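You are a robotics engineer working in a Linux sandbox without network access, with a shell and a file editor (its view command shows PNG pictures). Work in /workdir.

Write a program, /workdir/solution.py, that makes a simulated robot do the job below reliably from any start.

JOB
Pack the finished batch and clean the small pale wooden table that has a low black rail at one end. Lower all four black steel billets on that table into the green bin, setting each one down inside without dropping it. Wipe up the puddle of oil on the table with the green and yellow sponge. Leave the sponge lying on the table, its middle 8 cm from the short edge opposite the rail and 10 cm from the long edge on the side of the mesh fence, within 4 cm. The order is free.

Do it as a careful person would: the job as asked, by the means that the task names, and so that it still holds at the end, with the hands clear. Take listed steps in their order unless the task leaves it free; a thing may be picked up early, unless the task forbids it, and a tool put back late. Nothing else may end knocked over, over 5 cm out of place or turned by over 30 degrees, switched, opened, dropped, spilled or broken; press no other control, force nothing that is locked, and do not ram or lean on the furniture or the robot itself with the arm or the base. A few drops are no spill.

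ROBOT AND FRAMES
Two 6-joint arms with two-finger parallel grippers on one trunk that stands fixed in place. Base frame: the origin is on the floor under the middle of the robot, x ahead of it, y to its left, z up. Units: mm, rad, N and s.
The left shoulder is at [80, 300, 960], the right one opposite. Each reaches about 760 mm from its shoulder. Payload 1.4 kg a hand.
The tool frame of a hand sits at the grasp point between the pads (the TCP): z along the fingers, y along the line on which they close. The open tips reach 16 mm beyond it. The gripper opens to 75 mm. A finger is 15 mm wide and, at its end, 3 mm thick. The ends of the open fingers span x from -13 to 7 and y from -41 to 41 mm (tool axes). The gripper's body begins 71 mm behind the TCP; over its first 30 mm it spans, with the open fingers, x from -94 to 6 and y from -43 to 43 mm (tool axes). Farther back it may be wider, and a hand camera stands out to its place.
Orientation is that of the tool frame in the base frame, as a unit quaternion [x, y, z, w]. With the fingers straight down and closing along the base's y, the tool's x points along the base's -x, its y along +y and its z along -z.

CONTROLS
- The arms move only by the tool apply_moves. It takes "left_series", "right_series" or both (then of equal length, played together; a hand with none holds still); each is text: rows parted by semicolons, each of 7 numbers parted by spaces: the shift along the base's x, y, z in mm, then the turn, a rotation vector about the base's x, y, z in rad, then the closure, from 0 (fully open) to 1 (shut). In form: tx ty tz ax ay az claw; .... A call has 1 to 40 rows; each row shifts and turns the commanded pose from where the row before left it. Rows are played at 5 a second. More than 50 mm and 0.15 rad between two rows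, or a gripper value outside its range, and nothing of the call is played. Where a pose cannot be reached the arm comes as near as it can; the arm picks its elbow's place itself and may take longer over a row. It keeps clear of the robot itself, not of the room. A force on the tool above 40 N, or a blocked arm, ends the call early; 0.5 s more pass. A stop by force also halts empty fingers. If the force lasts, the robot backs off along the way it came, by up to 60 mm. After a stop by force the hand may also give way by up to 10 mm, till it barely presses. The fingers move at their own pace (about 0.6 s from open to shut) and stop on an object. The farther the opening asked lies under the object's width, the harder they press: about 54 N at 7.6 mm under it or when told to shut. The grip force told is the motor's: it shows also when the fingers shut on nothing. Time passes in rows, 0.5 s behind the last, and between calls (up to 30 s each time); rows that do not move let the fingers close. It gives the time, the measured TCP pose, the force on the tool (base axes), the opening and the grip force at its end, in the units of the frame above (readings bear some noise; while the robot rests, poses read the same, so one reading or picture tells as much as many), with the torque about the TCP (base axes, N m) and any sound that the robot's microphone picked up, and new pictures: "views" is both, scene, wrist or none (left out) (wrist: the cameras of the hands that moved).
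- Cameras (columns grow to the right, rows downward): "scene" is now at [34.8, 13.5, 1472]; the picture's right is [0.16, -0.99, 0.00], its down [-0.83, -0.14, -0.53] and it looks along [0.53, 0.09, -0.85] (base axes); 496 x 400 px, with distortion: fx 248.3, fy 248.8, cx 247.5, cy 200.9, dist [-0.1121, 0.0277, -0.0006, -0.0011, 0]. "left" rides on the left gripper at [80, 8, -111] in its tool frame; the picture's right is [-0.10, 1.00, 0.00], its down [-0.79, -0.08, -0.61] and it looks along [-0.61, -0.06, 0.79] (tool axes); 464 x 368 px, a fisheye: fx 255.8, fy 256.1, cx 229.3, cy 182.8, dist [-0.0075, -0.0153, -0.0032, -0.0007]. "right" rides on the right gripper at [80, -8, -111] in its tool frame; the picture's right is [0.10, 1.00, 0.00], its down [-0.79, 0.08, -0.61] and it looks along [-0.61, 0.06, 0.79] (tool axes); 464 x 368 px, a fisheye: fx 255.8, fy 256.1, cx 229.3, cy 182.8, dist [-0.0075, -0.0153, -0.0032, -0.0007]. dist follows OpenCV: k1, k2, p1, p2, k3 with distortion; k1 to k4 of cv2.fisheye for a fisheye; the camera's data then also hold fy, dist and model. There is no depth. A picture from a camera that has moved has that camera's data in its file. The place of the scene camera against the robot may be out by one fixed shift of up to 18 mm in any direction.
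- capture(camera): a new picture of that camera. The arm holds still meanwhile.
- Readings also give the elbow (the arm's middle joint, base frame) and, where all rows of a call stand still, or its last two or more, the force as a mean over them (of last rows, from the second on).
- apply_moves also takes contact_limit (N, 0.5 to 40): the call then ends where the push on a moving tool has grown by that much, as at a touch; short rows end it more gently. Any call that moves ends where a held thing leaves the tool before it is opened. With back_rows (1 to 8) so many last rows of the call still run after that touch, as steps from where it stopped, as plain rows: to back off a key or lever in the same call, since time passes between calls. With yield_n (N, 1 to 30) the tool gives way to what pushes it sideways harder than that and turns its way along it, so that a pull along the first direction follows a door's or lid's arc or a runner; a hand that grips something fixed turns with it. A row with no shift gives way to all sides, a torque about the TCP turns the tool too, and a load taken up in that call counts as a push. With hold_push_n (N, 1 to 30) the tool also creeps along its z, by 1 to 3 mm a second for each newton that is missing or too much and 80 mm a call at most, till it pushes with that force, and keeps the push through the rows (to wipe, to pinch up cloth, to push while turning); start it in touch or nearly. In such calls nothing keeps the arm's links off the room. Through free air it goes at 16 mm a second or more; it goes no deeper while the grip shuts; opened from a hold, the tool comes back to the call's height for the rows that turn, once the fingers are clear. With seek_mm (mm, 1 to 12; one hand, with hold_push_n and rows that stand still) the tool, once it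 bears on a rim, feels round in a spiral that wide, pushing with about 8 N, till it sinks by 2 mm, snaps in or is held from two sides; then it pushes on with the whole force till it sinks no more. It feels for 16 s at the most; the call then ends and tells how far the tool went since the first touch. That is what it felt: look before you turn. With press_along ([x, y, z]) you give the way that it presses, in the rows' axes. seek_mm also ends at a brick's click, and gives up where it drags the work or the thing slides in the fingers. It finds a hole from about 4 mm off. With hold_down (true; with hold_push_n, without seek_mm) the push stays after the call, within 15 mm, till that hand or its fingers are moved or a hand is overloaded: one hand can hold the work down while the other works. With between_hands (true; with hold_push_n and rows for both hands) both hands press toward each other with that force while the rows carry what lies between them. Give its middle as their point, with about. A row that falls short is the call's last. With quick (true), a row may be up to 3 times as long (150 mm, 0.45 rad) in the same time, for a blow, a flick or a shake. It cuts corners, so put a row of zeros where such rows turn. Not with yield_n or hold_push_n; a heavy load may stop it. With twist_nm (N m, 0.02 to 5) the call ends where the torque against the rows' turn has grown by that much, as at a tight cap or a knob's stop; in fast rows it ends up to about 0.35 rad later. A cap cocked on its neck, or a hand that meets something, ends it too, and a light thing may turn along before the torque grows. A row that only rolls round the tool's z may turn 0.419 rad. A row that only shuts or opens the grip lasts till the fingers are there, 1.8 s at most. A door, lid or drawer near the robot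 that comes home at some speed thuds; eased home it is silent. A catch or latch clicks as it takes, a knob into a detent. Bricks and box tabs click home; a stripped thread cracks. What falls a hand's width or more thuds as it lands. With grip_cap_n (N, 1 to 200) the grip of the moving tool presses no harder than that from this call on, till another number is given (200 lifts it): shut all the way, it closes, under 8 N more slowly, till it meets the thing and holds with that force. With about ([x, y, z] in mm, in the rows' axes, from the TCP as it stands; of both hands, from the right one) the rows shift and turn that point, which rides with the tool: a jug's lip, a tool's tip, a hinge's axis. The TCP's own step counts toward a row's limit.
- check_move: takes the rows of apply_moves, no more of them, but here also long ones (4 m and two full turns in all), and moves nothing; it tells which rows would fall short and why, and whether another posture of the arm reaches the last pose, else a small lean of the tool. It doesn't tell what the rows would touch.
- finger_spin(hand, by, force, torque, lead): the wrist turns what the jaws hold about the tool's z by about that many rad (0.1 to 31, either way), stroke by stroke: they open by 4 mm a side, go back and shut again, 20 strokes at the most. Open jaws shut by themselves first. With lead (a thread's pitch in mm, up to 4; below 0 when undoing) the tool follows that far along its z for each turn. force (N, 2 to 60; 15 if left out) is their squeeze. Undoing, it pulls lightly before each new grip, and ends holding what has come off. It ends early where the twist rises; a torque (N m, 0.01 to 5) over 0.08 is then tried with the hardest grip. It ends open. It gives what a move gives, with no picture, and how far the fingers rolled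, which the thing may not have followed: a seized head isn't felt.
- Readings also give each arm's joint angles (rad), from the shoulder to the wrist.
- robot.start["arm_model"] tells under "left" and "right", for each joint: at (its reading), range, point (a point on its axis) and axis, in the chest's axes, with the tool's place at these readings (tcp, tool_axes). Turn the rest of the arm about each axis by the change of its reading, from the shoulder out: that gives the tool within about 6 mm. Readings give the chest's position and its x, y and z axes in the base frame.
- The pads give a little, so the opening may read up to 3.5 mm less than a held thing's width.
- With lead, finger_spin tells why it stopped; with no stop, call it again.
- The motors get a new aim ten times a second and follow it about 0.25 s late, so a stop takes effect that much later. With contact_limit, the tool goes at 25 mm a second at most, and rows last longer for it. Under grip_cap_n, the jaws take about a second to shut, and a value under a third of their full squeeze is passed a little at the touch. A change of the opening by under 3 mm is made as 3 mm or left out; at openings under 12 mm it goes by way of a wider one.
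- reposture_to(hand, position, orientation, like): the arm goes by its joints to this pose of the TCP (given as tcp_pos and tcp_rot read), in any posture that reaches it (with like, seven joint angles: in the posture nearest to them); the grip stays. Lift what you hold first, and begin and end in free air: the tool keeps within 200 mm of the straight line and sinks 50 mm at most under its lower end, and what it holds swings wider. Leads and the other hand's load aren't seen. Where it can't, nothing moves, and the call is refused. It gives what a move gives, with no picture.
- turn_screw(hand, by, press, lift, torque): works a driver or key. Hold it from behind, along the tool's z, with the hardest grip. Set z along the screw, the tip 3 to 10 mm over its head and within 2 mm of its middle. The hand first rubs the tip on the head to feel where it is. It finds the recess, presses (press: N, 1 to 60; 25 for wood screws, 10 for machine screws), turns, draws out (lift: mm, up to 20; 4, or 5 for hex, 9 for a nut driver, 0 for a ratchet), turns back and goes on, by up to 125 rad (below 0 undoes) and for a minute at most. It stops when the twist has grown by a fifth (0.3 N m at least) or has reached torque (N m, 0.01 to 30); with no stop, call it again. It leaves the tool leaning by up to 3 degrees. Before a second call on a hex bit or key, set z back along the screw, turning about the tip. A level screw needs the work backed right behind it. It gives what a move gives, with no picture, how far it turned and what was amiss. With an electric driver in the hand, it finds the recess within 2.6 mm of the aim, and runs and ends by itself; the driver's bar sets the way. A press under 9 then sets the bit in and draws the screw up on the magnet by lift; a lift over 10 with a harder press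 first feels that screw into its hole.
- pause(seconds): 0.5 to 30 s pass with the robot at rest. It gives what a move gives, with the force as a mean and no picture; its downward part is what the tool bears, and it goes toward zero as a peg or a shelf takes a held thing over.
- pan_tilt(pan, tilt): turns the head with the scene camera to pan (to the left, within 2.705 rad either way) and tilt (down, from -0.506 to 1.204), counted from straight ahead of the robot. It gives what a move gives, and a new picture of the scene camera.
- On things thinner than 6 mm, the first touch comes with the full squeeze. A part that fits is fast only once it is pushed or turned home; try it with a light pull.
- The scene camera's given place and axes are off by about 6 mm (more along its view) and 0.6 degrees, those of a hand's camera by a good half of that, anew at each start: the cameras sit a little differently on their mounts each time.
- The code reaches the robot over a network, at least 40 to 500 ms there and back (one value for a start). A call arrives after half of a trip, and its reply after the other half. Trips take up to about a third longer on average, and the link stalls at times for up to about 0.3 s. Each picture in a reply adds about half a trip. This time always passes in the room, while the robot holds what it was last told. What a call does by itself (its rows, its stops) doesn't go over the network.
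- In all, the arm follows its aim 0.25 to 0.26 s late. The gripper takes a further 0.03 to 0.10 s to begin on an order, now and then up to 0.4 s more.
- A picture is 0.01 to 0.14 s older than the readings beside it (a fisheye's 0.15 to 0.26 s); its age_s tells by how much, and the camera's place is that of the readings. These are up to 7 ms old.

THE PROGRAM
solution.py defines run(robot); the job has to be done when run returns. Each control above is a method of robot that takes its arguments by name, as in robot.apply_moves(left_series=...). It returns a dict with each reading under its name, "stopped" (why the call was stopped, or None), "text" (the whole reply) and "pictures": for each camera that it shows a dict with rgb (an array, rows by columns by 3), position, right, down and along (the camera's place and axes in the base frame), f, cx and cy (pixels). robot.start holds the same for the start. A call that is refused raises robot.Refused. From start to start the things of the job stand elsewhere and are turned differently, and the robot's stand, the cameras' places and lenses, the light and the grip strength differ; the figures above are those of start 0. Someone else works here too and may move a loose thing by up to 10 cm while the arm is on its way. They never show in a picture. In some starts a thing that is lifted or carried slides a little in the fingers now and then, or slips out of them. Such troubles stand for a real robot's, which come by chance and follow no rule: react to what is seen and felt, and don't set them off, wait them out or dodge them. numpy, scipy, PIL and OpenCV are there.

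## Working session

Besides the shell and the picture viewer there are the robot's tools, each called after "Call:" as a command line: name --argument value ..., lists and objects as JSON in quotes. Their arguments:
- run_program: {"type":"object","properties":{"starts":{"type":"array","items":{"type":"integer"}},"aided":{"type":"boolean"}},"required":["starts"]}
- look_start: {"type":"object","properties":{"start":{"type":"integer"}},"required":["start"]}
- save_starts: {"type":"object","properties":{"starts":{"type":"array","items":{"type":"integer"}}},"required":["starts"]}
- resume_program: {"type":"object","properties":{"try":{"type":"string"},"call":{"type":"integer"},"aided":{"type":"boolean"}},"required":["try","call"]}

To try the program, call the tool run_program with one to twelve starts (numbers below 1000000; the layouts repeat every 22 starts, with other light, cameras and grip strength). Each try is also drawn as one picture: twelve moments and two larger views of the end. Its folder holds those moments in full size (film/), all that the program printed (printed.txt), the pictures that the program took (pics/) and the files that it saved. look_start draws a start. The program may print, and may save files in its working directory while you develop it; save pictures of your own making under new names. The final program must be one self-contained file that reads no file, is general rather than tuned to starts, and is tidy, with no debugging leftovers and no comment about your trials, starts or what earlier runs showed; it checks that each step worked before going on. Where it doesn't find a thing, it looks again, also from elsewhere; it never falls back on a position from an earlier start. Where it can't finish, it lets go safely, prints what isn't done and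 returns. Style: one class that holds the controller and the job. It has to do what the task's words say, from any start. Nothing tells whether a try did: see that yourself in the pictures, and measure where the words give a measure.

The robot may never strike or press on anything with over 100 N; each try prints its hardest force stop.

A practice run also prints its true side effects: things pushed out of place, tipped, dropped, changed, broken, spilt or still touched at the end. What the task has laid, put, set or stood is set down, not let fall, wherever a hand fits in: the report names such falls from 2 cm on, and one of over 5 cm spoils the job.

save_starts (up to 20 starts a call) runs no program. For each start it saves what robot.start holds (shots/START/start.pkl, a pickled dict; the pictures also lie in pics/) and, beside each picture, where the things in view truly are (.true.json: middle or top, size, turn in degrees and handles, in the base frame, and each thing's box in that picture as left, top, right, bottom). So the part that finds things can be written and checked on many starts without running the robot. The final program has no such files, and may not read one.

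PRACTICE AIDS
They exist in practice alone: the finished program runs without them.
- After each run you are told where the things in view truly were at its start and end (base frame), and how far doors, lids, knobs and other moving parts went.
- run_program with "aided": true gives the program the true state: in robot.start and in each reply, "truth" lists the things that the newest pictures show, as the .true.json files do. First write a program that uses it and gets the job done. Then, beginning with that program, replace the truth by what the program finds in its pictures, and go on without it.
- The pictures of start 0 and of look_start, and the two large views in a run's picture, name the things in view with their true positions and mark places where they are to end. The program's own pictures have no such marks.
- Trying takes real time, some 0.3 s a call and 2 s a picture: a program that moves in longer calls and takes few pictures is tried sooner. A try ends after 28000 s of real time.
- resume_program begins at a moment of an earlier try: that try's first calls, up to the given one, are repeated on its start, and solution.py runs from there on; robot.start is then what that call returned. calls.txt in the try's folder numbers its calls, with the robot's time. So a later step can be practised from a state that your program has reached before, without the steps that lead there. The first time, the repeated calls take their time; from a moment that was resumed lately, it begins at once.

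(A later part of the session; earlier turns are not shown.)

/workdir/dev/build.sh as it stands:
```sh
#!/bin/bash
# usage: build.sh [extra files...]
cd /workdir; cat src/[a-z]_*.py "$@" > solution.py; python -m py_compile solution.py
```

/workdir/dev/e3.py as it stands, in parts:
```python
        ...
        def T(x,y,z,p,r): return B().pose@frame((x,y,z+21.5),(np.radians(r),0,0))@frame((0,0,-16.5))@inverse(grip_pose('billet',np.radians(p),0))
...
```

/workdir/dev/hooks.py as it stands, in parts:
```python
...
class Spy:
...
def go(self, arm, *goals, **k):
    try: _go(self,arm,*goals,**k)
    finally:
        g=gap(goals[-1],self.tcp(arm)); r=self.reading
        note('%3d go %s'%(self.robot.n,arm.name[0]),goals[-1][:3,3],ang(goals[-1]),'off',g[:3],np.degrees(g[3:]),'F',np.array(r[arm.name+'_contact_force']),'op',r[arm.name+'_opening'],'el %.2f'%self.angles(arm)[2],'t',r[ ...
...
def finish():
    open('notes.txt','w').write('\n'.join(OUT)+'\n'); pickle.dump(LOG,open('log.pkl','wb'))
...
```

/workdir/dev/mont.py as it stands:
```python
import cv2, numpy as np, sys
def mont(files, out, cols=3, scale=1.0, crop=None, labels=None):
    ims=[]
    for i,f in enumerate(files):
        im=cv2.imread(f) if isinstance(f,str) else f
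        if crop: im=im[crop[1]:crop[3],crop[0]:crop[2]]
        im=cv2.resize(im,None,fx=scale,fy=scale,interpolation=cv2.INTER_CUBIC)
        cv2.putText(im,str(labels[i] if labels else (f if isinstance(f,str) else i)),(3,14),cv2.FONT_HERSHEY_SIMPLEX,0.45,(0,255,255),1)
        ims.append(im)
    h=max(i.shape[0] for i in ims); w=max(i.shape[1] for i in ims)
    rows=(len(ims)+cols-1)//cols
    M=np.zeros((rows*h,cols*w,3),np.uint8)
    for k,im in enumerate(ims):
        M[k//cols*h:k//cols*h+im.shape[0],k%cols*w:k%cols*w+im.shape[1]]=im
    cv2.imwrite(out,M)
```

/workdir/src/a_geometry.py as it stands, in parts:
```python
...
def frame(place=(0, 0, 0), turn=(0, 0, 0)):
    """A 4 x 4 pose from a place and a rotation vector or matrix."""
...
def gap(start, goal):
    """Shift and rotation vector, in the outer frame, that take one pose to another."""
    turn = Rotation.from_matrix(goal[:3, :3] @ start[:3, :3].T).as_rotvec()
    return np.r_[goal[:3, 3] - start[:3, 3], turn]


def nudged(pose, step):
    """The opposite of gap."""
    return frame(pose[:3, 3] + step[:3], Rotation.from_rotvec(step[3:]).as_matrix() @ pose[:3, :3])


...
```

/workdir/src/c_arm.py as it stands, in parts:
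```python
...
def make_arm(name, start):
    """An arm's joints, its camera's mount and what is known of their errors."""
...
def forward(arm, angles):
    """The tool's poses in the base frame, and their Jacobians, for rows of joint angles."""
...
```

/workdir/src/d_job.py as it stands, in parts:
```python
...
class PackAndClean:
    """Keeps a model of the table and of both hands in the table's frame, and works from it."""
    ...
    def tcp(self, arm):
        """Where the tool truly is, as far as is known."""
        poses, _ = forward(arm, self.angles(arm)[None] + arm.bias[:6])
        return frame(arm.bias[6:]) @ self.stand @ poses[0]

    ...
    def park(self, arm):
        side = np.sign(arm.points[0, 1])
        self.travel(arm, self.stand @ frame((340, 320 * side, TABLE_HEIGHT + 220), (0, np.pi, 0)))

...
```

```bash
cd /workdir && cat $(ls -d runs/* | tail -1)/notes.txt | cut -c1-260
```

```text
  1 go l [340. 320. 220.] [ 0.  0. -0.] off [ 1.  -1.4 -1.1] [0.1 0.3 0. ] F [ 4.3 -0.5  1.3] op 74.9 el 1.75 t 2.2
  2 go r [ 340. -320.  220.] [ 0.  0. -0.] off [ 0.1  0.7 -0.7] [-0.1  0.7 -0.1] F [3.6 1.4 1.2] op 74.9 el 1.74 t 4.6
  4 go l [ 70.  174.2 200. ] [ 5.7  0.  -0. ] off [0.1 2.2 4.1] [-0.6 -0.3  0. ] F [-2.5  4.8 -0.5] op 74.9 el 1.45 t 13.4
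  5 look l [ 63.5 190.4 195.3] [ 7.8  2.4 -2.2] d [-6.6 13.9 -8.8] [ 2.9 -1.8 -2.3] sd [1.3 1.3 0.9] tab120/96 bin104/98 spo31/99 bil29/99 bil52/7 bil50/99 bil52/99 1.2s
  6 go l [120. 200. 200.] [ 5.7  0.  -0. ] off [-1.6 -0.3 -0.1] [ 0.3 -0.7  0.2] F [-7.3  3.9 -2.5] op 74.9 el 1.24 t 17.1
  7 look l [117.1 199.  200.6] [ 6.8  0.2 -0.1] d [-1.3 -0.7  0.7] [-0.1 -0.3 -0.3] sd [0.8 0.9 0.5] tab63/99 bin133/93 spo68/99 bil18/99 bil51/99 bil47/99 bil40/99 0.2s
PROBE -51 -10 10 0 (0, -30, 0)
  8 go l [232.6 255.6 168.5] [10.   0.  -0.2] off [ 0.8 -1.5  1.3] [ 0.1  0.1 -0.1] F [ 0.2 -0.5  0.5] op 44.1 el 0.90 t 20.5
  9 look l [233.6 253.8 170.8] [ 9.7  0.1 -0.7] d [ 0.2 -0.3  0.9] [-0.   0.2 -0.4] sd [0.8 0.8 0.3] tab48/79 bin219/97 spo86/99 bil7/99 0.2s
 10 go l [232.1 254.9  78.5] [10.  0.  0.] off [ 2.4 -1.2  4.1] [-0.1 -0.3 -0.7] F [-1.6  0.1  0.5] op 44.1 el 1.16 t 24.5
 11 look l [235.5 253.8  82. ] [10.4 -0.3 -0.6] d [ 0.9  0.1 -0.7] [-0.3 -0.2  0.1] sd [0.7 0.6 0.2] tab26/99 bin204/92 spo46/96 0.2s
 12 go l [232.1 255.3  28.5] [10.   0.  -0.3] off [-0.6  0.3 -1.1] [0.  0.3 0.1] F [-2.3 -0.1  1.9] op 44.1 el 1.22 t 28.3
 13 look l [230.7 256.1  27.5] [ 9.3  0.1 -0.1] d [-0.8  0.6 -0. ] [0.1 0.4 0. ] sd [0.7 0.7 0.5] tab9/99 bin113/96 spo18/99 0.1s
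  at    inbin [-55.4  -8.9  27.5] [9.3 0.1 0. ] tip 30.3 fbase 12.6 body 17.8 motor 32.1 wrist 69.8 stalk 11.0 cam 22.9 | bin [286.2 264.9] -0.1
 14 go l [230.7 241.1  27.5] [ 9.3  0.1 -0.1] off [-0.5  2.9 -3.4] [-0.2  0.1  0.3] F [-5.5  3.6  0.9] op 44.1 el 1.18 t 31.8
 15 look l [231.8 245.6  24.8] [ 9.2 -0.3  0.5] d [1.6 1.6 0.6] [-0.1  0.   0.4] sd [1.  0.9 0.5] tab8/99 bin107/96 spo23/99 0.1s
  push  inbin [-53.8 -19.4  24.8] [ 9.2 -0.3  0.5] tip 19.7 fbase 2.2 body 7.3 motor 22.1 wrist 67.0 stalk 8.9 cam 20.9 | bin [285.6 265. ] -0.0 [-5.5  3.6  0.9] [('ss bin', [530.0, 80.0, 782.0], 90.0, 0)]
 16 go l [231.8 230.6  24.8] [ 9.2 -0.3  0.5] off [1.6 3.2 1.2] [0.4 0.1 0.3] F [-5.8  4.4  1. ] op 43.8 el 1.11 t 35.2
 17 look l [232.7 234.6  25.9] [8.9 0.1 1. ] d [-0.7  0.8  0. ] [-0.   0.2  0.1] sd [1.2 1.  0.5] tab7/99 bin106/96 spo29/98 0.2s
  push  inbin [-52.5 -24.3  25.9] [ 8.9  0.1 -0.2] tip 15.0 fbase -1.8 body 2.3 motor 16.5 wrist 68.4 stalk 9.8 cam 19.3 | bin [284.8 260. ] 1.2 [-5.8  4.4  1. ] [('ss bin', [530.0, 75.0, 782.0], 91.0, 0)]
 18 go l [230.8 248.9  38.5] [10.   0.   1.2] off [ -6.2  -5.5 -10.4] [ 0.2  1.2 -0.2] F [ 4.9 -3.3 -1.7] op 44.1 el 1.20 t 38.0
 19 go l [230.8 248.9 168.5] [10.   0.   1.2] off [ 0.1  0.  -4.2] [-0.1  0.1 -0.1] F [ 0.1 -0.4 -2.7] op 44.1 el 0.94 t 40.8
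PROBE -51 10 12 0 (0, 30, 0)
 20 go l [230.2 268.9 168.4] [12.   0.   1.2] off [ 2.8 -0.7  4.4] [-0.3 -0.1 -0.1] F [ 6.1 -3.4  0.6] op 44.1 el 1.06 t 42.4
 21 look l [231.1 265.2 171.9] [12.  -0.2  0.6] d [-1.8 -2.9 -0.9] [ 0.1  0.1 -0.5] sd [1.  1.  0.4] tab52/84 bin191/97 spo62/99 0.1s
 22 go l [230.2 268.7  78.4] [12.   0.   0.8] off [ 2.2 -1.7 13.1] [-0.7 -1.6  0. ] F [-1.5 -0.8  1.5] op 44.1 el 1.32 t 46.4
 23 look l [233.2 267.1  92.5] [14.2 -1.1  0.6] d [0.7 0.1 1.1] [-0.3 -0.6 -0.2] sd [0.9 0.7 0.2] tab5/99 bin198/82 spo36/95 0.8s
 24 go l [230.6 267.6  28.4] [12.   0.   1.3] off [-2.7  2.7 -3.3] [ 0.6  0.7 -0.2] F [-5.2  1.6  1.7] op 44.1 el 1.33 t 51.3
 25 look l [227.8 270.3  25.1] [11.1  0.7  1.2] d [-0.  0. -0.] [0.1 0.2 0.2] sd [0.8 0.7 0.5] tab11/99 bin117/93 spo8/99 0.1s
  at    inbin [-56.7  12.5  25.1] [11.1  0.7  0.1] tip 26.8 fbase 9.8 body 14.9 motor 29.8 wrist 65.8 stalk 7.9 cam 27.5 | bin [284.7 258.8] 1.1
 26 go l [227.8 285.3  25.1] [11.1  0.7  1.2] off [ 1.7 -7.3 -3.5] [-0.5 -0.1  0.3] F [ 5.  -4.   0.7] op 43.8 el 1.36 t 54.7
 27 look l [228.9 277.2  21.4] [11.1  0.2  1.5] d [-0.6 -0.8 -0.2] [0.  0.2 0.1] sd [1.4 0.7 0.5] tab12/91 bin117/93 spo3/99 0.1s
  push  inbin [-55.3  19.7  21.4] [11.1  0.2  0.5] tip 19.5 fbase 2.1 body 7.1 motor 21.6 wrist 62.5 stalk 4.9 cam 25.9 | bin [284.6 258.5] 1.0 [ 5.  -4.   0.7] [('ss bin', [530.0, 75.0, 782.0], 91.0, 0)]
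 28 go l [228.9 292.2  21.4] [11.1  0.2  1.5] off [ 1.1 -1.7  0.2] [-0.2  0.  -0.5] F [ 5.4 -5.3  0.5] op 43.8 el 1.39 t 58.0
 29 look l [231.1 289.7  22.4] [11.2 -0.   1. ] d [ 1.  -0.9  0.8] [-0.1 -0.2 -0. ] sd [1.9 1.  1.7] tab9/99 bin114/41 1.0s
  push  inbin [-50.8  28.8  22.4] [11.2 -0.   0.8] tip 10.3 fbase -1.9 body -1.9 motor 11.7 wrist 63.6 stalk 5.0 cam 21.6 | bin [282.  261.1] 0.2 [ 5.4 -5.3  0.5] [('ss bin', [530.0, 83.0, 782.0], 91.0, 0)]
 30 go l [227.5 270.9  38.4] [12.   0.   0.2] off [ -6.2  12.7 -10.8] [1.1 1.4 0.5] F [ 0.3  0.  -2.9] op 44.1 el 1.40 t 62.0
 31 go l [227.5 270.9 168.4] [12.   0.   0.2] off [ 3.4 -0.8  1.9] [ 0.1 -0.2 -0. ] F [-0.6  0.4 -1.8] op 44.1 el 1.09 t 64.8
PROBE -45 0 22 0 (0, 0, -24)
 32 go l [232.5 260.9 167.7] [22.  -0.   0.2] off [ 0.9 -1.1  3.2] [-0.1 -0.1  0. ] F [ 5.1 -2.6  0.5] op 44.1 el 1.32 t 66.5
 33 look l [233.  260.4 170.2] [21.9  0.5  0.2] d [-0.4  0.6 -0.7] [ 0.6  0.2 -0.1] sd [1.2 1.3 0.3] tab51/99 bin175/98 spo80/97 0.2s
 34 go l [234.7 266.3  77.7] [22.   0.   0.7] off [ 2.1 -3.3 12.5] [-0.6 -1.9 -0.1] F [-0.6 -0.4  2.2] op 44.1 el 1.54 t 70.6
 35 look l [235.  262.4  90.9] [23.7 -0.7  0.5] d [-1.7 -0.7  0.6] [-0.1  0.3 -0. ] sd [0.9 1.  0.2] tab4/99 bin160/88 spo41/96 0.2s
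 36 go l [234.6 266.9  35.7] [22.   0.   0.4] off [-0.6 -0.3 -1.8] [0.  0.3 0.4] F [-1.4  0.6  1.3] op 44.1 el 1.56 t 74.5
 37 look l [234.5 266.9  33.2] [21.8  0.   0.6] d [ 0.5  0.3 -0.7] [-0.  -0.1 -0.1] sd [0.9 0.7 0.5] tab7/99 bin113/99 spo14/96 0.1s
  at    inbin [-49.3   0.4  33.2] [21.8  0.  -0.1] tip 39.0 fbase 21.2 body 15.6 motor 28.3 wrist 64.6 stalk 7.8 cam 37.9 | bin [283.8 267.2] 0.7
 38 go l [234.5 266.9  21.2] [21.8  0.   0.6] off [1.8 0.2 4.1] [-0.1 -0.2  0. ] F [-2.4  0.1  3.5] op 44.1 el 1.56 t 77.5
 39 look l [236.3 267.2  25.3] [22.  -0.1  0.7] d [ 0.   0.1 -0.1] [-0.1  0.   0. ] sd [1.7 0.8 0.5] tab8/99 bin105/99 spo10/79 0.1s
  push  inbin [-47.9   0.6  25.3] [22.  -0.1 -0.1] tip 38.4 fbase 20.6 body 16.7 motor 26.3 wrist 56.4 stalk 1.1 cam 36.9 | bin [284.3 267.2] 0.8 [-2.4  0.1  3.5] [('ss bin', [530.0, 84.0, 782.0], 91.0, 0)]
 40 go l [236.3 267.2  13.3] [22.  -0.1  0.7] off [-0.5 -0.5  9.5] [-0.3  0.2 -0.2] F [-4.   2.5  8.2] op 44.1 el 1.56 t 80.6
 41 look l [236.8 266.4  24.1] [21.9 -0.6  0.6] d [ 0.9 -0.4  1.3] [-0.2 -0.1  0.1] sd [2.  0.8 0.5] tab8/99 bin103/99 spo11/72 0.1s
  push  inbin [-47.7  -0.5  24.1] [21.9 -0.6 -0.4] tip 38.7 fbase 21.0 body 16.8 motor 26.4 wrist 54.9 stalk -0.1 cam 36.5 | bin [284.5 267.7] 1.0 [-4.   2.5  8.2] [('ss bin', [530.0, 84.0, 782.0], 91.0, 0)]
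 42 go l [235.  266.9  37.7] [22.  0.  1.] off [  1.4  -2.3 -11.5] [-0.6 -0.1 -0.4] F [ 1.4 -0.4  3.1] op 44.1 el 1.56 t 83.3
 43 go l [235.  266.9 167.7] [22.  0.  1.] off [ -7.3   6.5 -17.9] [1.5 2.  0.2] F [-0.1  0.7 -2. ] op 44.1 el 1.38 t 86.1
PROBE 50 -15 30 -12 (0, -36, 0)
 44 go l [329.5 254.6 166.9] [ 30. -12.   1.] off [ 0.8 -1.  12.7] [-0.1 -1.3  0.7] F [-7.9  2.2 -1.3] op 44.1 el 1.10 t 88.5
 45 look l [329.6 252.9 178.3] [ 31.6 -11.8   1.2] d [-0.6 -0.8 -1.4] [ 0.4 -0.2 -0.1] sd [1.3 1.  0.3] tab50/99 bin183/90 0.1s
 46 go l [329.9 255.1  76.9] [ 30.  -12.    0.9] off [ 4.7 -3.1  6. ] [-0.2 -0.7 -0.2] F [-1.8  0.6  2. ] op 44.1 el 1.24 t 92.8
 47 look l [335.4 254.2  82.6] [ 30.8 -12.5   0.8] d [ 0.8  2.1 -0.3] [-0.3 -0.1  0.2] sd [1.3 1.1 0.4] bin131/89 0.1s
 48 go l [330.  254.7  26.9] [ 30.  -12.    0.9] off [-1.1  0.8 -0.4] [-0.2  0.2  0.1] F [-4.3  1.8  3. ] op 44.1 el 1.29 t 96.6
 49 look l [332.  257.   25.5] [ 29.7 -12.1   1.2] d [ 3.2  1.5 -1. ] [0.  0.2 0.2] sd [1.4 1.1 0.3] bin82/85 0.3s
  at    inbin [ 48.3 -11.7  25.5] [ 29.7 -12.1   0.3] tip 28.0 fbase 11.8 body 12.9 motor 26.1 wrist 33.5 stalk 33.4 cam 9.8 | bin [283.6 267.9] 0.9
 50 go l [332.  239.   25.5] [ 29.7 -12.1   1.2] off [2.5 7.1 0.1] [ 0.5 -0.3  0.3] F [-7.7  5.3  3. ] op 44.1 el 1.25 t 100.4
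 51 look l [334.2 246.5  25.3] [ 29.8 -11.7   1.5] d [-0.3  0.4 -0.3] [-0.1  0.2  0. ] sd [2.  2.2 0.3] bin78/85 0.1s
  push  inbin [ 51.1 -20.2  25.3] [ 29.8 -11.7   1.2] tip 19.6 fbase 11.4 body 16.4 motor 34.3 wrist 33.6 stalk 35.7 cam 12.1 | bin [283.  266.4] 0.3 [-7.7  5.3  3. ] [('ss bin', [531.0, 83.0, 782.0], 91.0, 0)]
 52 go l [334.2 228.5  25.3] [ 29.8 -11.7   1.5] off [2.2 1.4 0.1] [-0.2 -0.3  0.1] F [-4.1  3.9  2.9] op 43.8 el 1.19 t 104.0
 53 look l [336.  229.8  27.2] [ 30.2 -11.9   1.4] d [-0.5 -0.1  1.8] [-0.  -0.1 -0. ] sd [2.4 2.7 0.4] bin77/70 0.6s
  push  inbin [ 47.2 -34.9  27.2] [ 30.2 -11.9   1.3] tip 5.1 fbase -1.9 body 1.8 motor 25.3 wrist 35.3 stalk 31.2 cam 7.7 | bin [288.7 264.6] 0.2 [-4.1  3.9  2.9] [('ss bin', [532.0, 80.0, 782.0], 90.0, 0)]
 54 go l [333.5 250.8  36.9] [ 30.  -12.    0.2] off [ -1.  -12.6  -9.3] [-0.7  0.2 -0.5] F [ 5.9 -4.  -0.6] op 44.1 el 1.24 t 107.5
 55 go l [333.5 250.8 166.9] [ 30.  -12.    0.2] off [ -7.    5.2 -11.4] [0.8 2.1 0.2] F [-0.7  0.2 -2. ] op 44.1 el 1.07 t 110.2
PROBE 50 15 32 12 (0, 36, 0)
 56 go l [333.2 278.6 166.8] [32.  12.   0.2] off [ 3.3  0.4 16.4] [-0.9 -1.3 -0.3] F [-6.3  4.6 -1.7] op 44.1 el 0.83 t 112.8
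 57 look l [335.8 278.7 182.1] [33.4 11.2 -0.3] d [-0.7 -0.2 -1. ] [ 0.  -0.1 -0.4] sd [1.7 1.7 0.4] tab35/99 bin174/87 0.2s
 58 go l [332.1 278.8  76.8] [32.  12.   0.1] off [ 2.4 -0.7  5.2] [-0.1 -0.5 -0.3] F [-0.4 -0.8  2.7] op 44.1 el 1.06 t 117.2
 59 look l [335.8 278.9  81.4] [32.5 11.8  0. ] d [ 1.4  0.7 -0.6] [-0.1 -0.   0. ] sd [1.5 1.3 0.3] bin128/91 0.2s
 60 go l [331.7 278.7  26.8] [32.  12.   0.2] off [-0.5  1.  -1.1] [ 0.2  0.4 -0. ] F [-3.4  1.5  2.3] op 44.1 el 1.10 t 121.1
 61 look l [333.  280.3  25.1] [31.4 12.3  0.1] d [ 1.9  0.6 -0.5] [0.  0.1 0.1] sd [1.5 1.3 0.5] bin74/85 0.2s
  at    inbin [46.9 15.4 25.1] [31.4 12.3  0. ] tip 24.2 fbase 15.8 body 16.7 motor 28.9 wrist 30.1 stalk 30.0 cam 7.0 | bin [286.1 264.8] 0.1
 62 go l [333.  298.3  25.1] [31.4 12.3  0.1] off [  1. -14.  -1.] [-0.6 -0.7 -0.8] F [ 4.  -4.1  3.1] op 44.1 el 1.15 t 124.7
 63 look l [334.3 283.5  24.5] [32.2 11.5 -0.5] d [ 0.2 -0.8  0.4] [-0.1 -0.1 -0. ] sd [2.1 2.2 0.5] bin74/82 0.7s
  push  inbin [48.  15.7 24.5] [32.2 11.5 -0.3] tip 24.0 fbase 15.8 body 17.5 motor 30.8 wrist 29.1 stalk 29.9 cam 7.2 | bin [286.2 267.9] -0.2 [ 4.  -4.1  3.1] [('ss bin', [532.0, 80.0, 782.0], 91.0, 0)]
 64 go l [334.3 301.5  24.5] [32.2 11.5 -0.5] off [ 3.7 -3.6  0.5] [-1.1 -0.5 -0.1] F [ 4.6 -5.1  1. ] op 44.1 el 1.22 t 129.0
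 65 look l [336.8 296.4  23.2] [32.5 10.3 -0.7] d [-1.2 -1.5 -1.8] [-0.1  0.3 -0.2] sd [2.4 2.7 0.5] bin73/89 0.3s
  push  inbin [52.3 22.6 23.2] [32.5 10.3 -2.4] tip 17.4 fbase 6.3 body 11.3 motor 33.5 wrist 29.2 stalk 33.0 cam 10.3 | bin [285.1 272.3] 1.7 [ 4.6 -5.1  1. ] [('ss bin', [535.0, 85.0, 782.0], 92.0, 0)]
 66 go l [329.3 287.4  36.8] [32.  12.   1.7] off [ -5.   18.6 -12. ] [1.7 1.2 0.9] F [ 0.   1.6 -1.7] op 44.1 el 1.21 t 131.9
 67 go l [329.3 287.4 166.8] [32.  12.   1.7] off [-1.2  1.7 -3.4] [1.2 1.3 0.2] F [ 0.   1.  -1.2] op 44.1 el 0.86 t 134.7
PROBE 50 0 30 0 (-30, 0, 0)
 68 go l [329.9 273.6 167.1] [30.   0.   1.7] off [-3.4 -3.3 -1.2] [ 0.1  0.2 -0.2] F [-4.7  1.9 -1.8] op 44.1 el 0.98 t 136.8
 69 look l [324.1 269.8 167.7] [30.1  0.5  0.9] d [-2.3 -0.4  1.8] [ 0.4 -0.3 -0.6] sd [1.5 1.5 0.3] tab48/99 bin191/94 0.2s
 70 go l [329.1 274.1  77.1] [30.   0.   1.7] off [ 4.  -1.9 16.5] [-0.4 -2.   0.1] F [ 0.  -1.2  1.2] op 44.1 el 1.18 t 140.9
 71 look l [333.4 272.3  95. ] [32.1 -0.7  1.7] d [0.3 0.1 1.4] [-0.2 -0.1 -0. ] sd [1.3 1.3 0.3] bin142/93 0.2s
 72 go l [329.1 274.   27.1] [30.   0.   1.7] off [-2.6  1.2 -3.2] [-0.3  0.7  0.1] F [-4.8  2.3  1.2] op 44.1 el 1.22 t 145.2
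 73 look l [328.1 276.5  22.5] [28.9 -0.2  1.9] d [ 1.5  1.3 -1.3] [0.1 0.3 0.1] sd [1.4 1.3 0.3] bin82/83 0.6s
  at    inbin [44.9  2.5 22.5] [28.9 -0.2  0.2] tip 36.5 fbase 14.1 body 18.4 motor 38.0 wrist 44.1 stalk 31.1 cam 7.2 | bin [283.3 272.7] 1.7
 74 go l [313.1 276.5  22.5] [28.9 -0.2  1.9] off [11.4 -1.1 -0.9] [-0.8 -1.8 -0.1] F [ 6.4 -2.1 -0.3] op 44.1 el 1.31 t 149.1
 75 look l [324.9 275.9  19.9] [30.7 -1.1  1.9] d [ 0.5  0.5 -1.7] [-0.   0.   0.1] sd [2.1 2.2 0.4] bin81/82 0.7s
  push  inbin [47.4  2.5 19.9] [30.7 -1.1  0.6] tip 36.3 fbase 14.8 body 16.6 motor 36.7 wrist 38.1 stalk 31.2 cam 7.9 | bin [277.5 272.3] 1.3 [ 6.4 -2.1 -0.3] [('ss bin', [528.0, 87.0, 782.0], 93.0, 0)]
 76 go l [309.9 275.9  19.9] [30.7 -1.1  1.9] off [ 1.2  2.2 -0.1] [0.3 0.2 0.3] F [ 8.5 -2.8 -0.6] op 44.1 el 1.39 t 153.2
 77 look l [310.3 277.7  19.7] [30.5 -0.8  2.2] d [-0.7 -0.4 -0.1] [ 0.   0.  -0.1] sd [2.5 2.6 0.3] bin84/74 0.6s
  push  inbin [29.8  3.8 19.7] [30.5 -0.8  0.3] tip 35.0 fbase 16.8 body 21.9 motor 35.8 wrist 38.5 stalk 14.0 cam -2.6 | bin [280.7 272.9] 1.9 [ 8.5 -2.8 -0.6] [('ss bin', [517.0, 88.0, 782.0], 93.0, 0)]
 78 go l [325.4 274.4  37.1] [30.   0.   1.9] off [-10.2   1.6  -0.3] [0.3 1.3 0.2] F [-4.8  2.5  0.9] op 44.1 el 1.29 t 156.7
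 79 go l [325.4 274.4 167.1] [30.   0.   1.9] off [ -3.2  -0.3 -15.1] [ 0.6  1.4 -0.3] F [ 2.4 -1.4 -2.3] op 44.1 el 1.01 t 159.3
 80 go l [106.3 493.8 226.6] [0. 0. 0.] off [ 4.2 -1.   9.4] [ 0.2 -0.9 -0. ] F [ 4.5 -0.6  0.4] op 44.1 el 1.63 t 163.5
```

```bash
cd /workdir
cat > dev/t12.py <<'EOF'
exec(open('/workdir/dev/lib.py').read())
np.set_printoptions(precision=3,suppress=True,linewidth=190)
def analyse(path,h,show=False):
    L=pickle.load(open(path,'rb')); S=L[0][2]; a=make_arm(h,S); a.limits=np.array(S['arm_model'][h]['range'])[a.joints]
    cmd=frame(S[h+'_tcp_pos'],Rotation.from_quat(S[h+'_tcp_rot']).as_matrix()); R=[]; qp=np.array(S[h+'_joint angles'])[a.joints]
    for n,k,r in L[1:]:
        if n!='apply_moves' or h+'_series' not in k: continue
        if 'out of reach' in r['text'] or r['stopped']: break
        for row in k[h+'_series'].split(';'): cmd=nudged(cmd,np.array(row.split(),float)[:6])
        q=np.array(r[h+'_joint angles'])[a.joints]; P,J=forward(a,q[None]); 
        meas=frame(r[h+'_tcp_pos'],Rotation.from_quat(r[h+'_tcp_rot']).as_matrix())
        lag=np.linalg.solve(J[0],gap(meas,cmd)); tau=-J[0].T@np.r_[np.array(r[h+'_contact_force'])/1000,r[h+'_ft_torque']]
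        R.append((lag,tau,q-qp,q)); qp=q
    return [np.array(x) for x in zip(*R)]
if __name__=='__main__':
  lag,tau,dq,q=analyse('runs/008_start0/log.pkl','left')
  for i in range(len(lag)): print(lag[i],tau[i].round(2),dq[i].round(2))
  for j in range(6):
    c=np.polyfit(lag[:,j],tau[:,j],1); print(j,c,np.std(tau[:,j]-np.polyval(c,lag[:,j])))
EOF
python dev/t12.py; python -c "
import sys; sys.path.insert(0,'dev')
from mont import mont
mont(['runs/008_start0/v%03d.jpg'%i for i in (5,13,23,29,47,49,73,77,45)],'dev/m0.png',cols=3,scale=.9)"
```

```text
[-0.006 -0.009  0.004 -0.002 -0.002 -0.006] [-0.17  0.36  1.38  0.89  0.12 -0.07] [-0.06 -0.25  0.12  0.14  0.   -0.05]
[ 0.006  0.006 -0.002 -0.002  0.008  0.006] [ 0.4  -0.33 -1.49 -1.2  -0.19  0.23] [ 0.89  0.27 -0.3  -0.06  0.07  0.88]
[-0.001  0.017 -0.016  0.009 -0.007 -0.007] [-0.91 -1.22 -2.59 -1.87  0.2   0.17] [-0.13  0.12 -0.2   0.07 -0.05 -0.08]
[-0.003  0.008  0.001 -0.002 -0.005 -0.004] [-0.1   0.25  0.22  0.09 -0.02 -0.07] [-0.23  0.27 -0.34  0.01  0.   -0.24]
[-0.002  0.011  0.011 -0.008 -0.001  0.007] [-0.31 -0.02 -0.36 -0.38  0.09 -0.01] [ 0.    0.05  0.26 -0.32  0.    0.  ]
[-0.003  0.01   0.007 -0.01  -0.002  0.007] [-0.56  0.39 -0.31 -0.53  0.23 -0.01] [ 0.    0.09  0.06 -0.14  0.    0.01]
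[ 0.004  0.013 -0.012  0.009  0.002  0.005] [ 0.13 -0.97 -2.03 -1.57 -0.03  0.19] [ 0.02  0.03 -0.04  0.01  0.    0.03]
[ 0.01   0.011 -0.003 -0.006 -0.002  0.007] [ 0.39 -1.06 -2.18 -1.74 -0.02  0.16] [ 0.02  0.04 -0.07  0.05  0.01  0.03]
[-0.004 -0.022  0.013 -0.011  0.003 -0.004] [-0.12  0.41  1.6   1.38  0.04 -0.17] [-0.01 -0.05  0.09 -0.04  0.   -0.01]
[-0.003 -0.013 -0.016  0.01   0.005 -0.001] [-0.14 -1.13 -0.53  0.15  0.04 -0.02] [-0.02 -0.16 -0.26  0.4   0.   -0.01]
[-0.001 -0.02   0.01  -0.006  0.009  0.   ] [-0.05  0.69  1.88  1.67  0.05 -0.18] [-0.03 -0.09  0.12 -0.07  0.01 -0.04]
[-0.003  0.014  0.004 -0.002  0.005 -0.003] [-0.6   0.51  0.04 -0.24  0.28 -0.1 ] [-0.    0.04  0.26 -0.32  0.    0.  ]
[-0.001  0.01  -0.001 -0.008  0.005  0.004] [-0.49 -0.43 -1.6  -1.33  0.17  0.11] [ 0.    0.15  0.01 -0.1   0.    0.01]
[-0.012 -0.007  0.018 -0.004  0.008 -0.013] [-0.6   1.59  2.36  1.44  0.16 -0.19] [-0.02 -0.01  0.03 -0.03 -0.01 -0.01]
[-0.014 -0.011  0.026 -0.006  0.012 -0.008] [-1.14  1.69  2.67  1.66  0.24 -0.22] [-0.03 -0.02  0.03 -0.02 -0.01 -0.04]
[ 0.004 -0.02  -0.006  0.005  0.008  0.002] [ 0.01 -1.19 -0.53  0.07 -0.02  0.05] [ 0.03 -0.02  0.01  0.03  0.02  0.02]
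[ 0.006 -0.017 -0.004  0.001  0.005  0.006] [ 0.04 -0.83 -0.63 -0.16 -0.05  0.02] [ 0.02 -0.16 -0.31  0.44 -0.    0.01]
[ 0.004 -0.017  0.011 -0.01   0.005  0.002] [ 0.04  0.52  1.65  1.3   0.01 -0.1 ] [ 0.05 -0.13  0.24 -0.26  0.09  0.03]
[-0.003  0.016 -0.002  0.002 -0.     0.   ] [-0.31  0.92  0.47  0.01  0.1  -0.01] [-0.01  0.07  0.22 -0.33 -0.   -0.  ]
[-0.004  0.013 -0.001 -0.001 -0.003 -0.008] [-0.03  0.22 -0.3  -0.36 -0.03  0.03] [-0.01  0.13  0.02 -0.11 -0.01 -0.  ]
[-0.003  0.022  0.    -0.007 -0.003 -0.007] [-0.47  0.89 -0.18 -0.59  0.13  0.03] [-0.    0.02  0.   -0.02  0.   -0.  ]
[-0.001  0.044  0.007 -0.035  0.005 -0.003] [ 0.21  2.38 -0.08 -1.06  0.02  0.07] [-0.    0.01  0.   -0.01 -0.01 -0.  ]
[-0.     0.013  0.006  0.001  0.015 -0.   ] [ 0.1   1.44  1.06  0.21  0.11 -0.01] [ 0.01 -0.   -0.    0.01  0.    0.  ]
[ 0.002 -0.017 -0.01   0.004  0.008  0.002] [ 0.25 -0.94 -0.7  -0.19 -0.05  0.04] [-0.   -0.21 -0.18  0.44  0.02  0.  ]
[-0.004  0.012 -0.008 -0.004 -0.005 -0.003] [-0.63 -1.22 -2.47 -1.96  0.18  0.1 ] [-0.1   0.14 -0.29 -0.14 -0.14 -0.02]
[-0.005  0.011  0.011 -0.012 -0.008 -0.003] [-0.06  0.76  0.04 -0.26  0.01  0.  ] [-0.01  0.14  0.14 -0.27 -0.02 -0.01]
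[-0.002  0.02  -0.009  0.002 -0.003 -0.004] [-0.02  0.66 -0.66 -0.74  0.07  0.03] [ 0.    0.09  0.06 -0.13  0.    0.  ]
[ 0.006  0.022 -0.012  0.005 -0.008  0.006] [ 0.91 -0.29 -2.17 -1.75 -0.25  0.25] [ 0.02  0.02 -0.05  0.02  0.02  0.02]
[ 0.01   0.021 -0.013  0.011 -0.009  0.009] [ 0.85  0.52 -0.82 -0.87 -0.11  0.22] [ 0.03  0.03 -0.06  0.02  0.02  0.03]
[-0.007 -0.013  0.014  0.02  -0.003 -0.006] [-0.55  1.22  2.26  1.57  0.06 -0.19] [-0.02 -0.03  0.05 -0.03 -0.04 -0.04]
[-0.003 -0.017 -0.015  0.013  0.002 -0.005] [-0.04 -1.07 -0.8  -0.28 -0.01  0.  ] [-0.02 -0.2  -0.17  0.41  0.   -0.01]
[ 0.003  0.009 -0.001  0.001  0.008 -0.004] [ 1.08 -1.29 -2.13 -1.79 -0.27  0.16] [ 0.08  0.08 -0.24  0.21  0.38 -0.13]
[0.003 0.017 0.    0.003 0.008 0.002] [-0.51  1.42  0.81  0.15  0.06 -0.01] [ 0.    0.09  0.23 -0.29  0.01  0.01]
[ 0.004  0.018 -0.002 -0.004  0.009  0.004] [ 0.05  0.35 -0.63 -0.78 -0.02  0.08] [ 0.    0.09  0.05 -0.12  0.    0.01]
[-0.017  0.001  0.028 -0.004  0.01  -0.006] [-1.28  2.8   2.72  1.44  0.29 -0.18] [-0.01 -0.02  0.05 -0.05 -0.01 -0.02]
[-0.017 -0.004  0.035  0.008  0.022 -0.013] [-1.75  1.86  2.43  1.48  0.56 -0.26] [-0.03 -0.03  0.06 -0.06 -0.03 -0.03]
[ 0.006 -0.004 -0.013  0.032  0.007  0.007] [ 0.75 -0.95 -0.65 -0.19 -0.06  0.05] [ 0.01 -0.   -0.01  0.08  0.07  0.05]
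[ 0.004 -0.024  0.018 -0.011 -0.002  0.005] [ 0.51 -0.61 -0.42 -0.12 -0.11  0.02] [ 0.02 -0.12 -0.35  0.47 -0.01  0.02]
[-0.004 -0.016 -0.002 -0.001 -0.004  0.004] [-0.02 -1.2  -1.7  -1.2  -0.04  0.09] [-0.03 -0.08  0.12 -0.11 -0.2   0.06]
[-0.006  0.012  0.004 -0.001 -0.009  0.004] [-0.6   0.67  0.5   0.17  0.12 -0.04] [-0.01  0.06  0.2  -0.3   0.    0.01]
[-0.003  0.012 -0.006 -0.002 -0.001 -0.001] [ 0.15 -0.54 -1.5  -1.17 -0.09  0.15] [-0.    0.13  0.04 -0.12 -0.02  0.  ]
[ 0.005 -0.005  0.013  0.033  0.004  0.007] [ 0.22  1.27  2.26  1.49 -0.07 -0.04] [ 0.   -0.04  0.09 -0.09  0.    0.  ]
[ 0.007 -0.009  0.02   0.025 -0.003  0.006] [ 0.32  1.42  2.87  1.8  -0.05 -0.06] [ 0.01 -0.04  0.09 -0.03  0.01  0.01]
[ 0.003  0.01  -0.008  0.008 -0.001 -0.003] [ 0.25 -0.53 -1.51 -1.11 -0.12  0.11] [ 0.    0.01 -0.11  0.13  0.   -0.  ]
[ 0.002 -0.013 -0.019  0.016  0.003  0.001] [-0.15 -0.95 -0.02  0.51  0.08 -0.12] [-0.   -0.11 -0.27  0.38 -0.   -0.01]
[-0.004 -0.008 -0.     0.009 -0.007 -0.   ] [-0.18  0.16  1.28  1.12  0.08 -0.07] [-0.47 -0.64  0.62  0.46 -0.22 -0.44]
0 [73.335 -0.035] 0.316365293729336
1 [14.815  0.153] 1.035671351471273
2 [95.683 -0.174] 0.9771696128183466
3 [19.593 -0.133] 1.078131161274475
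4 [6.707 0.028] 0.138634594085254
5 [11.128  0.007] 0.1079414481921803
```

View /workdir/dev/m0.png

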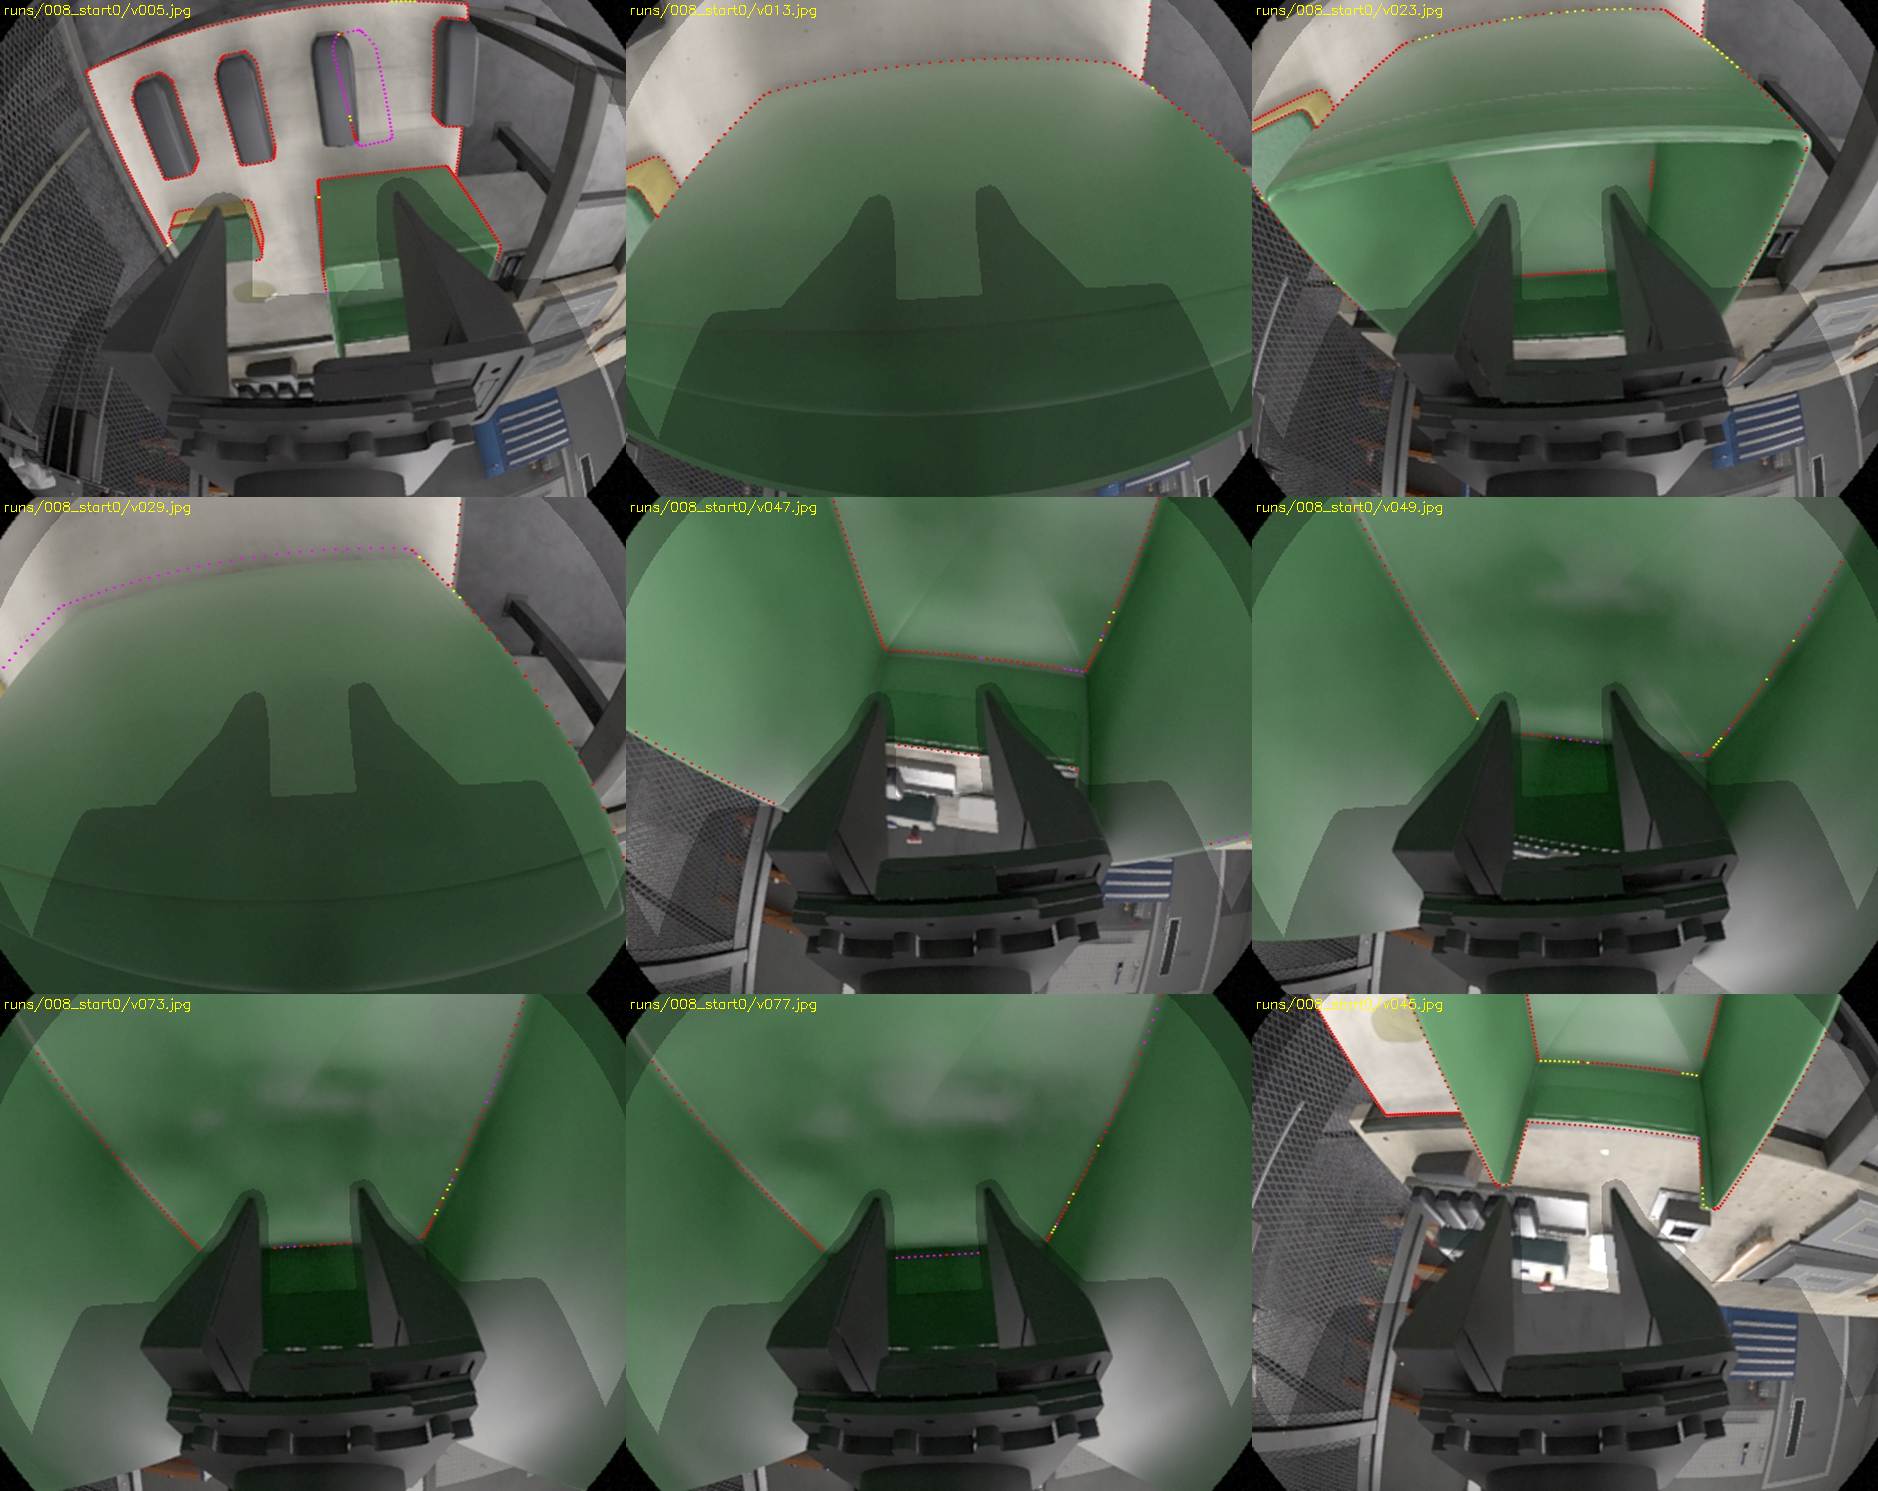

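```bash
cd /workdir && cat > dev/t13.py <<'EOF'
exec(open('/workdir/dev/t12.py').read().split("if __name__")[0])
L=pickle.load(open('runs/008_start0/log.pkl','rb')); a=make_arm('left',L[0][2])
lag,tau,dq,q=analyse('runs/008_start0/log.pkl','left')
W=np.array([np.r_[r['left_contact_force'],r['left_ft_torque']] for n,k,r in L if n=='apply_moves' and 'left_series' in k])
J=forward(a,q)[1].copy(); J[:,:3]/=1000
for name,A in (('pos',np.linalg.pinv(J[:,:3].transpose(0,2,1))),('pos3',np.concatenate([np.linalg.inv(J[:,:3,:3].transpose(0,2,1)),np.zeros((len(J),3,3))],2)),('full',np.linalg.inv(J.transpose(0,2,1))[:,:3])):
    X=(A*lag[:,None]).reshape(-1,6); y=-W[:,:3].ravel(); k=np.linalg.lstsq(X,y,rcond=None)[0]; print(name,k,np.std(y-X@k),np.std(y))
for lam in (.01,.03,.05,.1,.2):
  for w in (1,.3,.1):
    Jw=J*np.array([1,1,1,w,w,w])[:,None]; A=np.linalg.solve(Jw@Jw.transpose(0,2,1)+lam**2*np.eye(6),Jw)[:,:3]
    X=(A*lag[:,None]).reshape(-1,6); y=-W[:,:3].ravel(); k=np.linalg.lstsq(X,y,rcond=None)[0]; print(lam,w,k,np.std(y-X@k))
EOF
python dev/t13.py
cat > dev/e4.py <<'EOF'
def run(robot):
    j=PackAndClean(Spy(robot))
    try:
        for a in j.arms: j.park(a)
        a=j.arms[0]
        T=lambda x,y,z,p: frame((x,y,z),(0,np.pi-np.radians(p),0))
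        for x,y,p in ((330,60,12),(480,80,12),(580,80,30)):
            j.go(a,T(x,y,300,p))
            for z,pace in ((220,15),(190,8),(180,8),(300,30),(220,30),(190,15),(200,8),(205,8),(190,8),(185,8)):
                j.go(a,T(x,y,z,p),pace=pace)
            for d in ((0,10,0),(0,4,0),(0,-4,0),(0,-10,0),(10,0,0),(4,0,0),(-4,0,0),(-10,0,0)):
                j.go(a,frame(d)@j.tcp(a),pace=8)
    finally: finish()
EOF
dev/build.sh dev/hooks.py dev/e4.py
```

```text
pos [ 92.781  52.233 118.303  39.251 -85.596  36.421] 1.9603467773502417 3.1668322345865407
pos3 [75.634 47.409 37.834  0.     0.     0.   ] 2.168926447810822 3.1668322345865407
full [ 71.191  39.245  25.434 -14.592 -13.427  -1.188] 1.9633570957655664 3.1668322345865407
0.01 1 [ 71.292  39.837  25.805 -14.485 -13.526  -1.292] 1.9551935193351233
0.01 0.3 [ 71.465  40.215  26.017 -14.418 -13.795  -1.553] 1.9501042983129395
0.01 0.1 [ 72.551  43.239  27.804 -13.843 -16.014  -3.152] 1.9120961048092902
0.03 1 [ 72.082  44.18   28.706 -13.796 -14.243  -1.943] 1.9006168773726602
0.03 0.3 [ 72.908  46.831  30.457 -13.34  -16.384  -3.045] 1.8723107388247475
0.03 0.1 [ 72.666  59.062  42.645  -4.198 -33.613  -1.319] 1.797382134751248
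0.05 1 [ 73.579  51.309  34.313 -13.021 -15.464  -2.707] 1.8304617955342988
0.05 0.3 [ 74.293  56.168  38.644 -11.815 -20.787  -3.174] 1.7998071422703947
0.05 0.1 [  70.043   63.033   65.281   27.146 -101.707    3.955] 1.7957670783720303
0.1 1 [ 80.1    71.665  59.758 -12.615 -20.357  -3.932] 1.7473108732271454
0.1 0.3 [ 78.256  74.702  71.949  -1.092 -43.095   0.125] 1.7932337613766896
0.1 0.1 [  84.373   61.364  118.931   55.5   -260.038    9.153] 1.8403993796818554
0.2 1 [104.123 103.708 157.563  -9.849 -40.281  -6.113] 1.8489052937991701
0.2 0.3 [  93.329   89.391  173.467   49.879 -244.915    1.805] 1.9017309907434994
0.2 0.1 [  95.227   76.121  198.391   84.032 -101.676   71.722] 1.895461789039958
```

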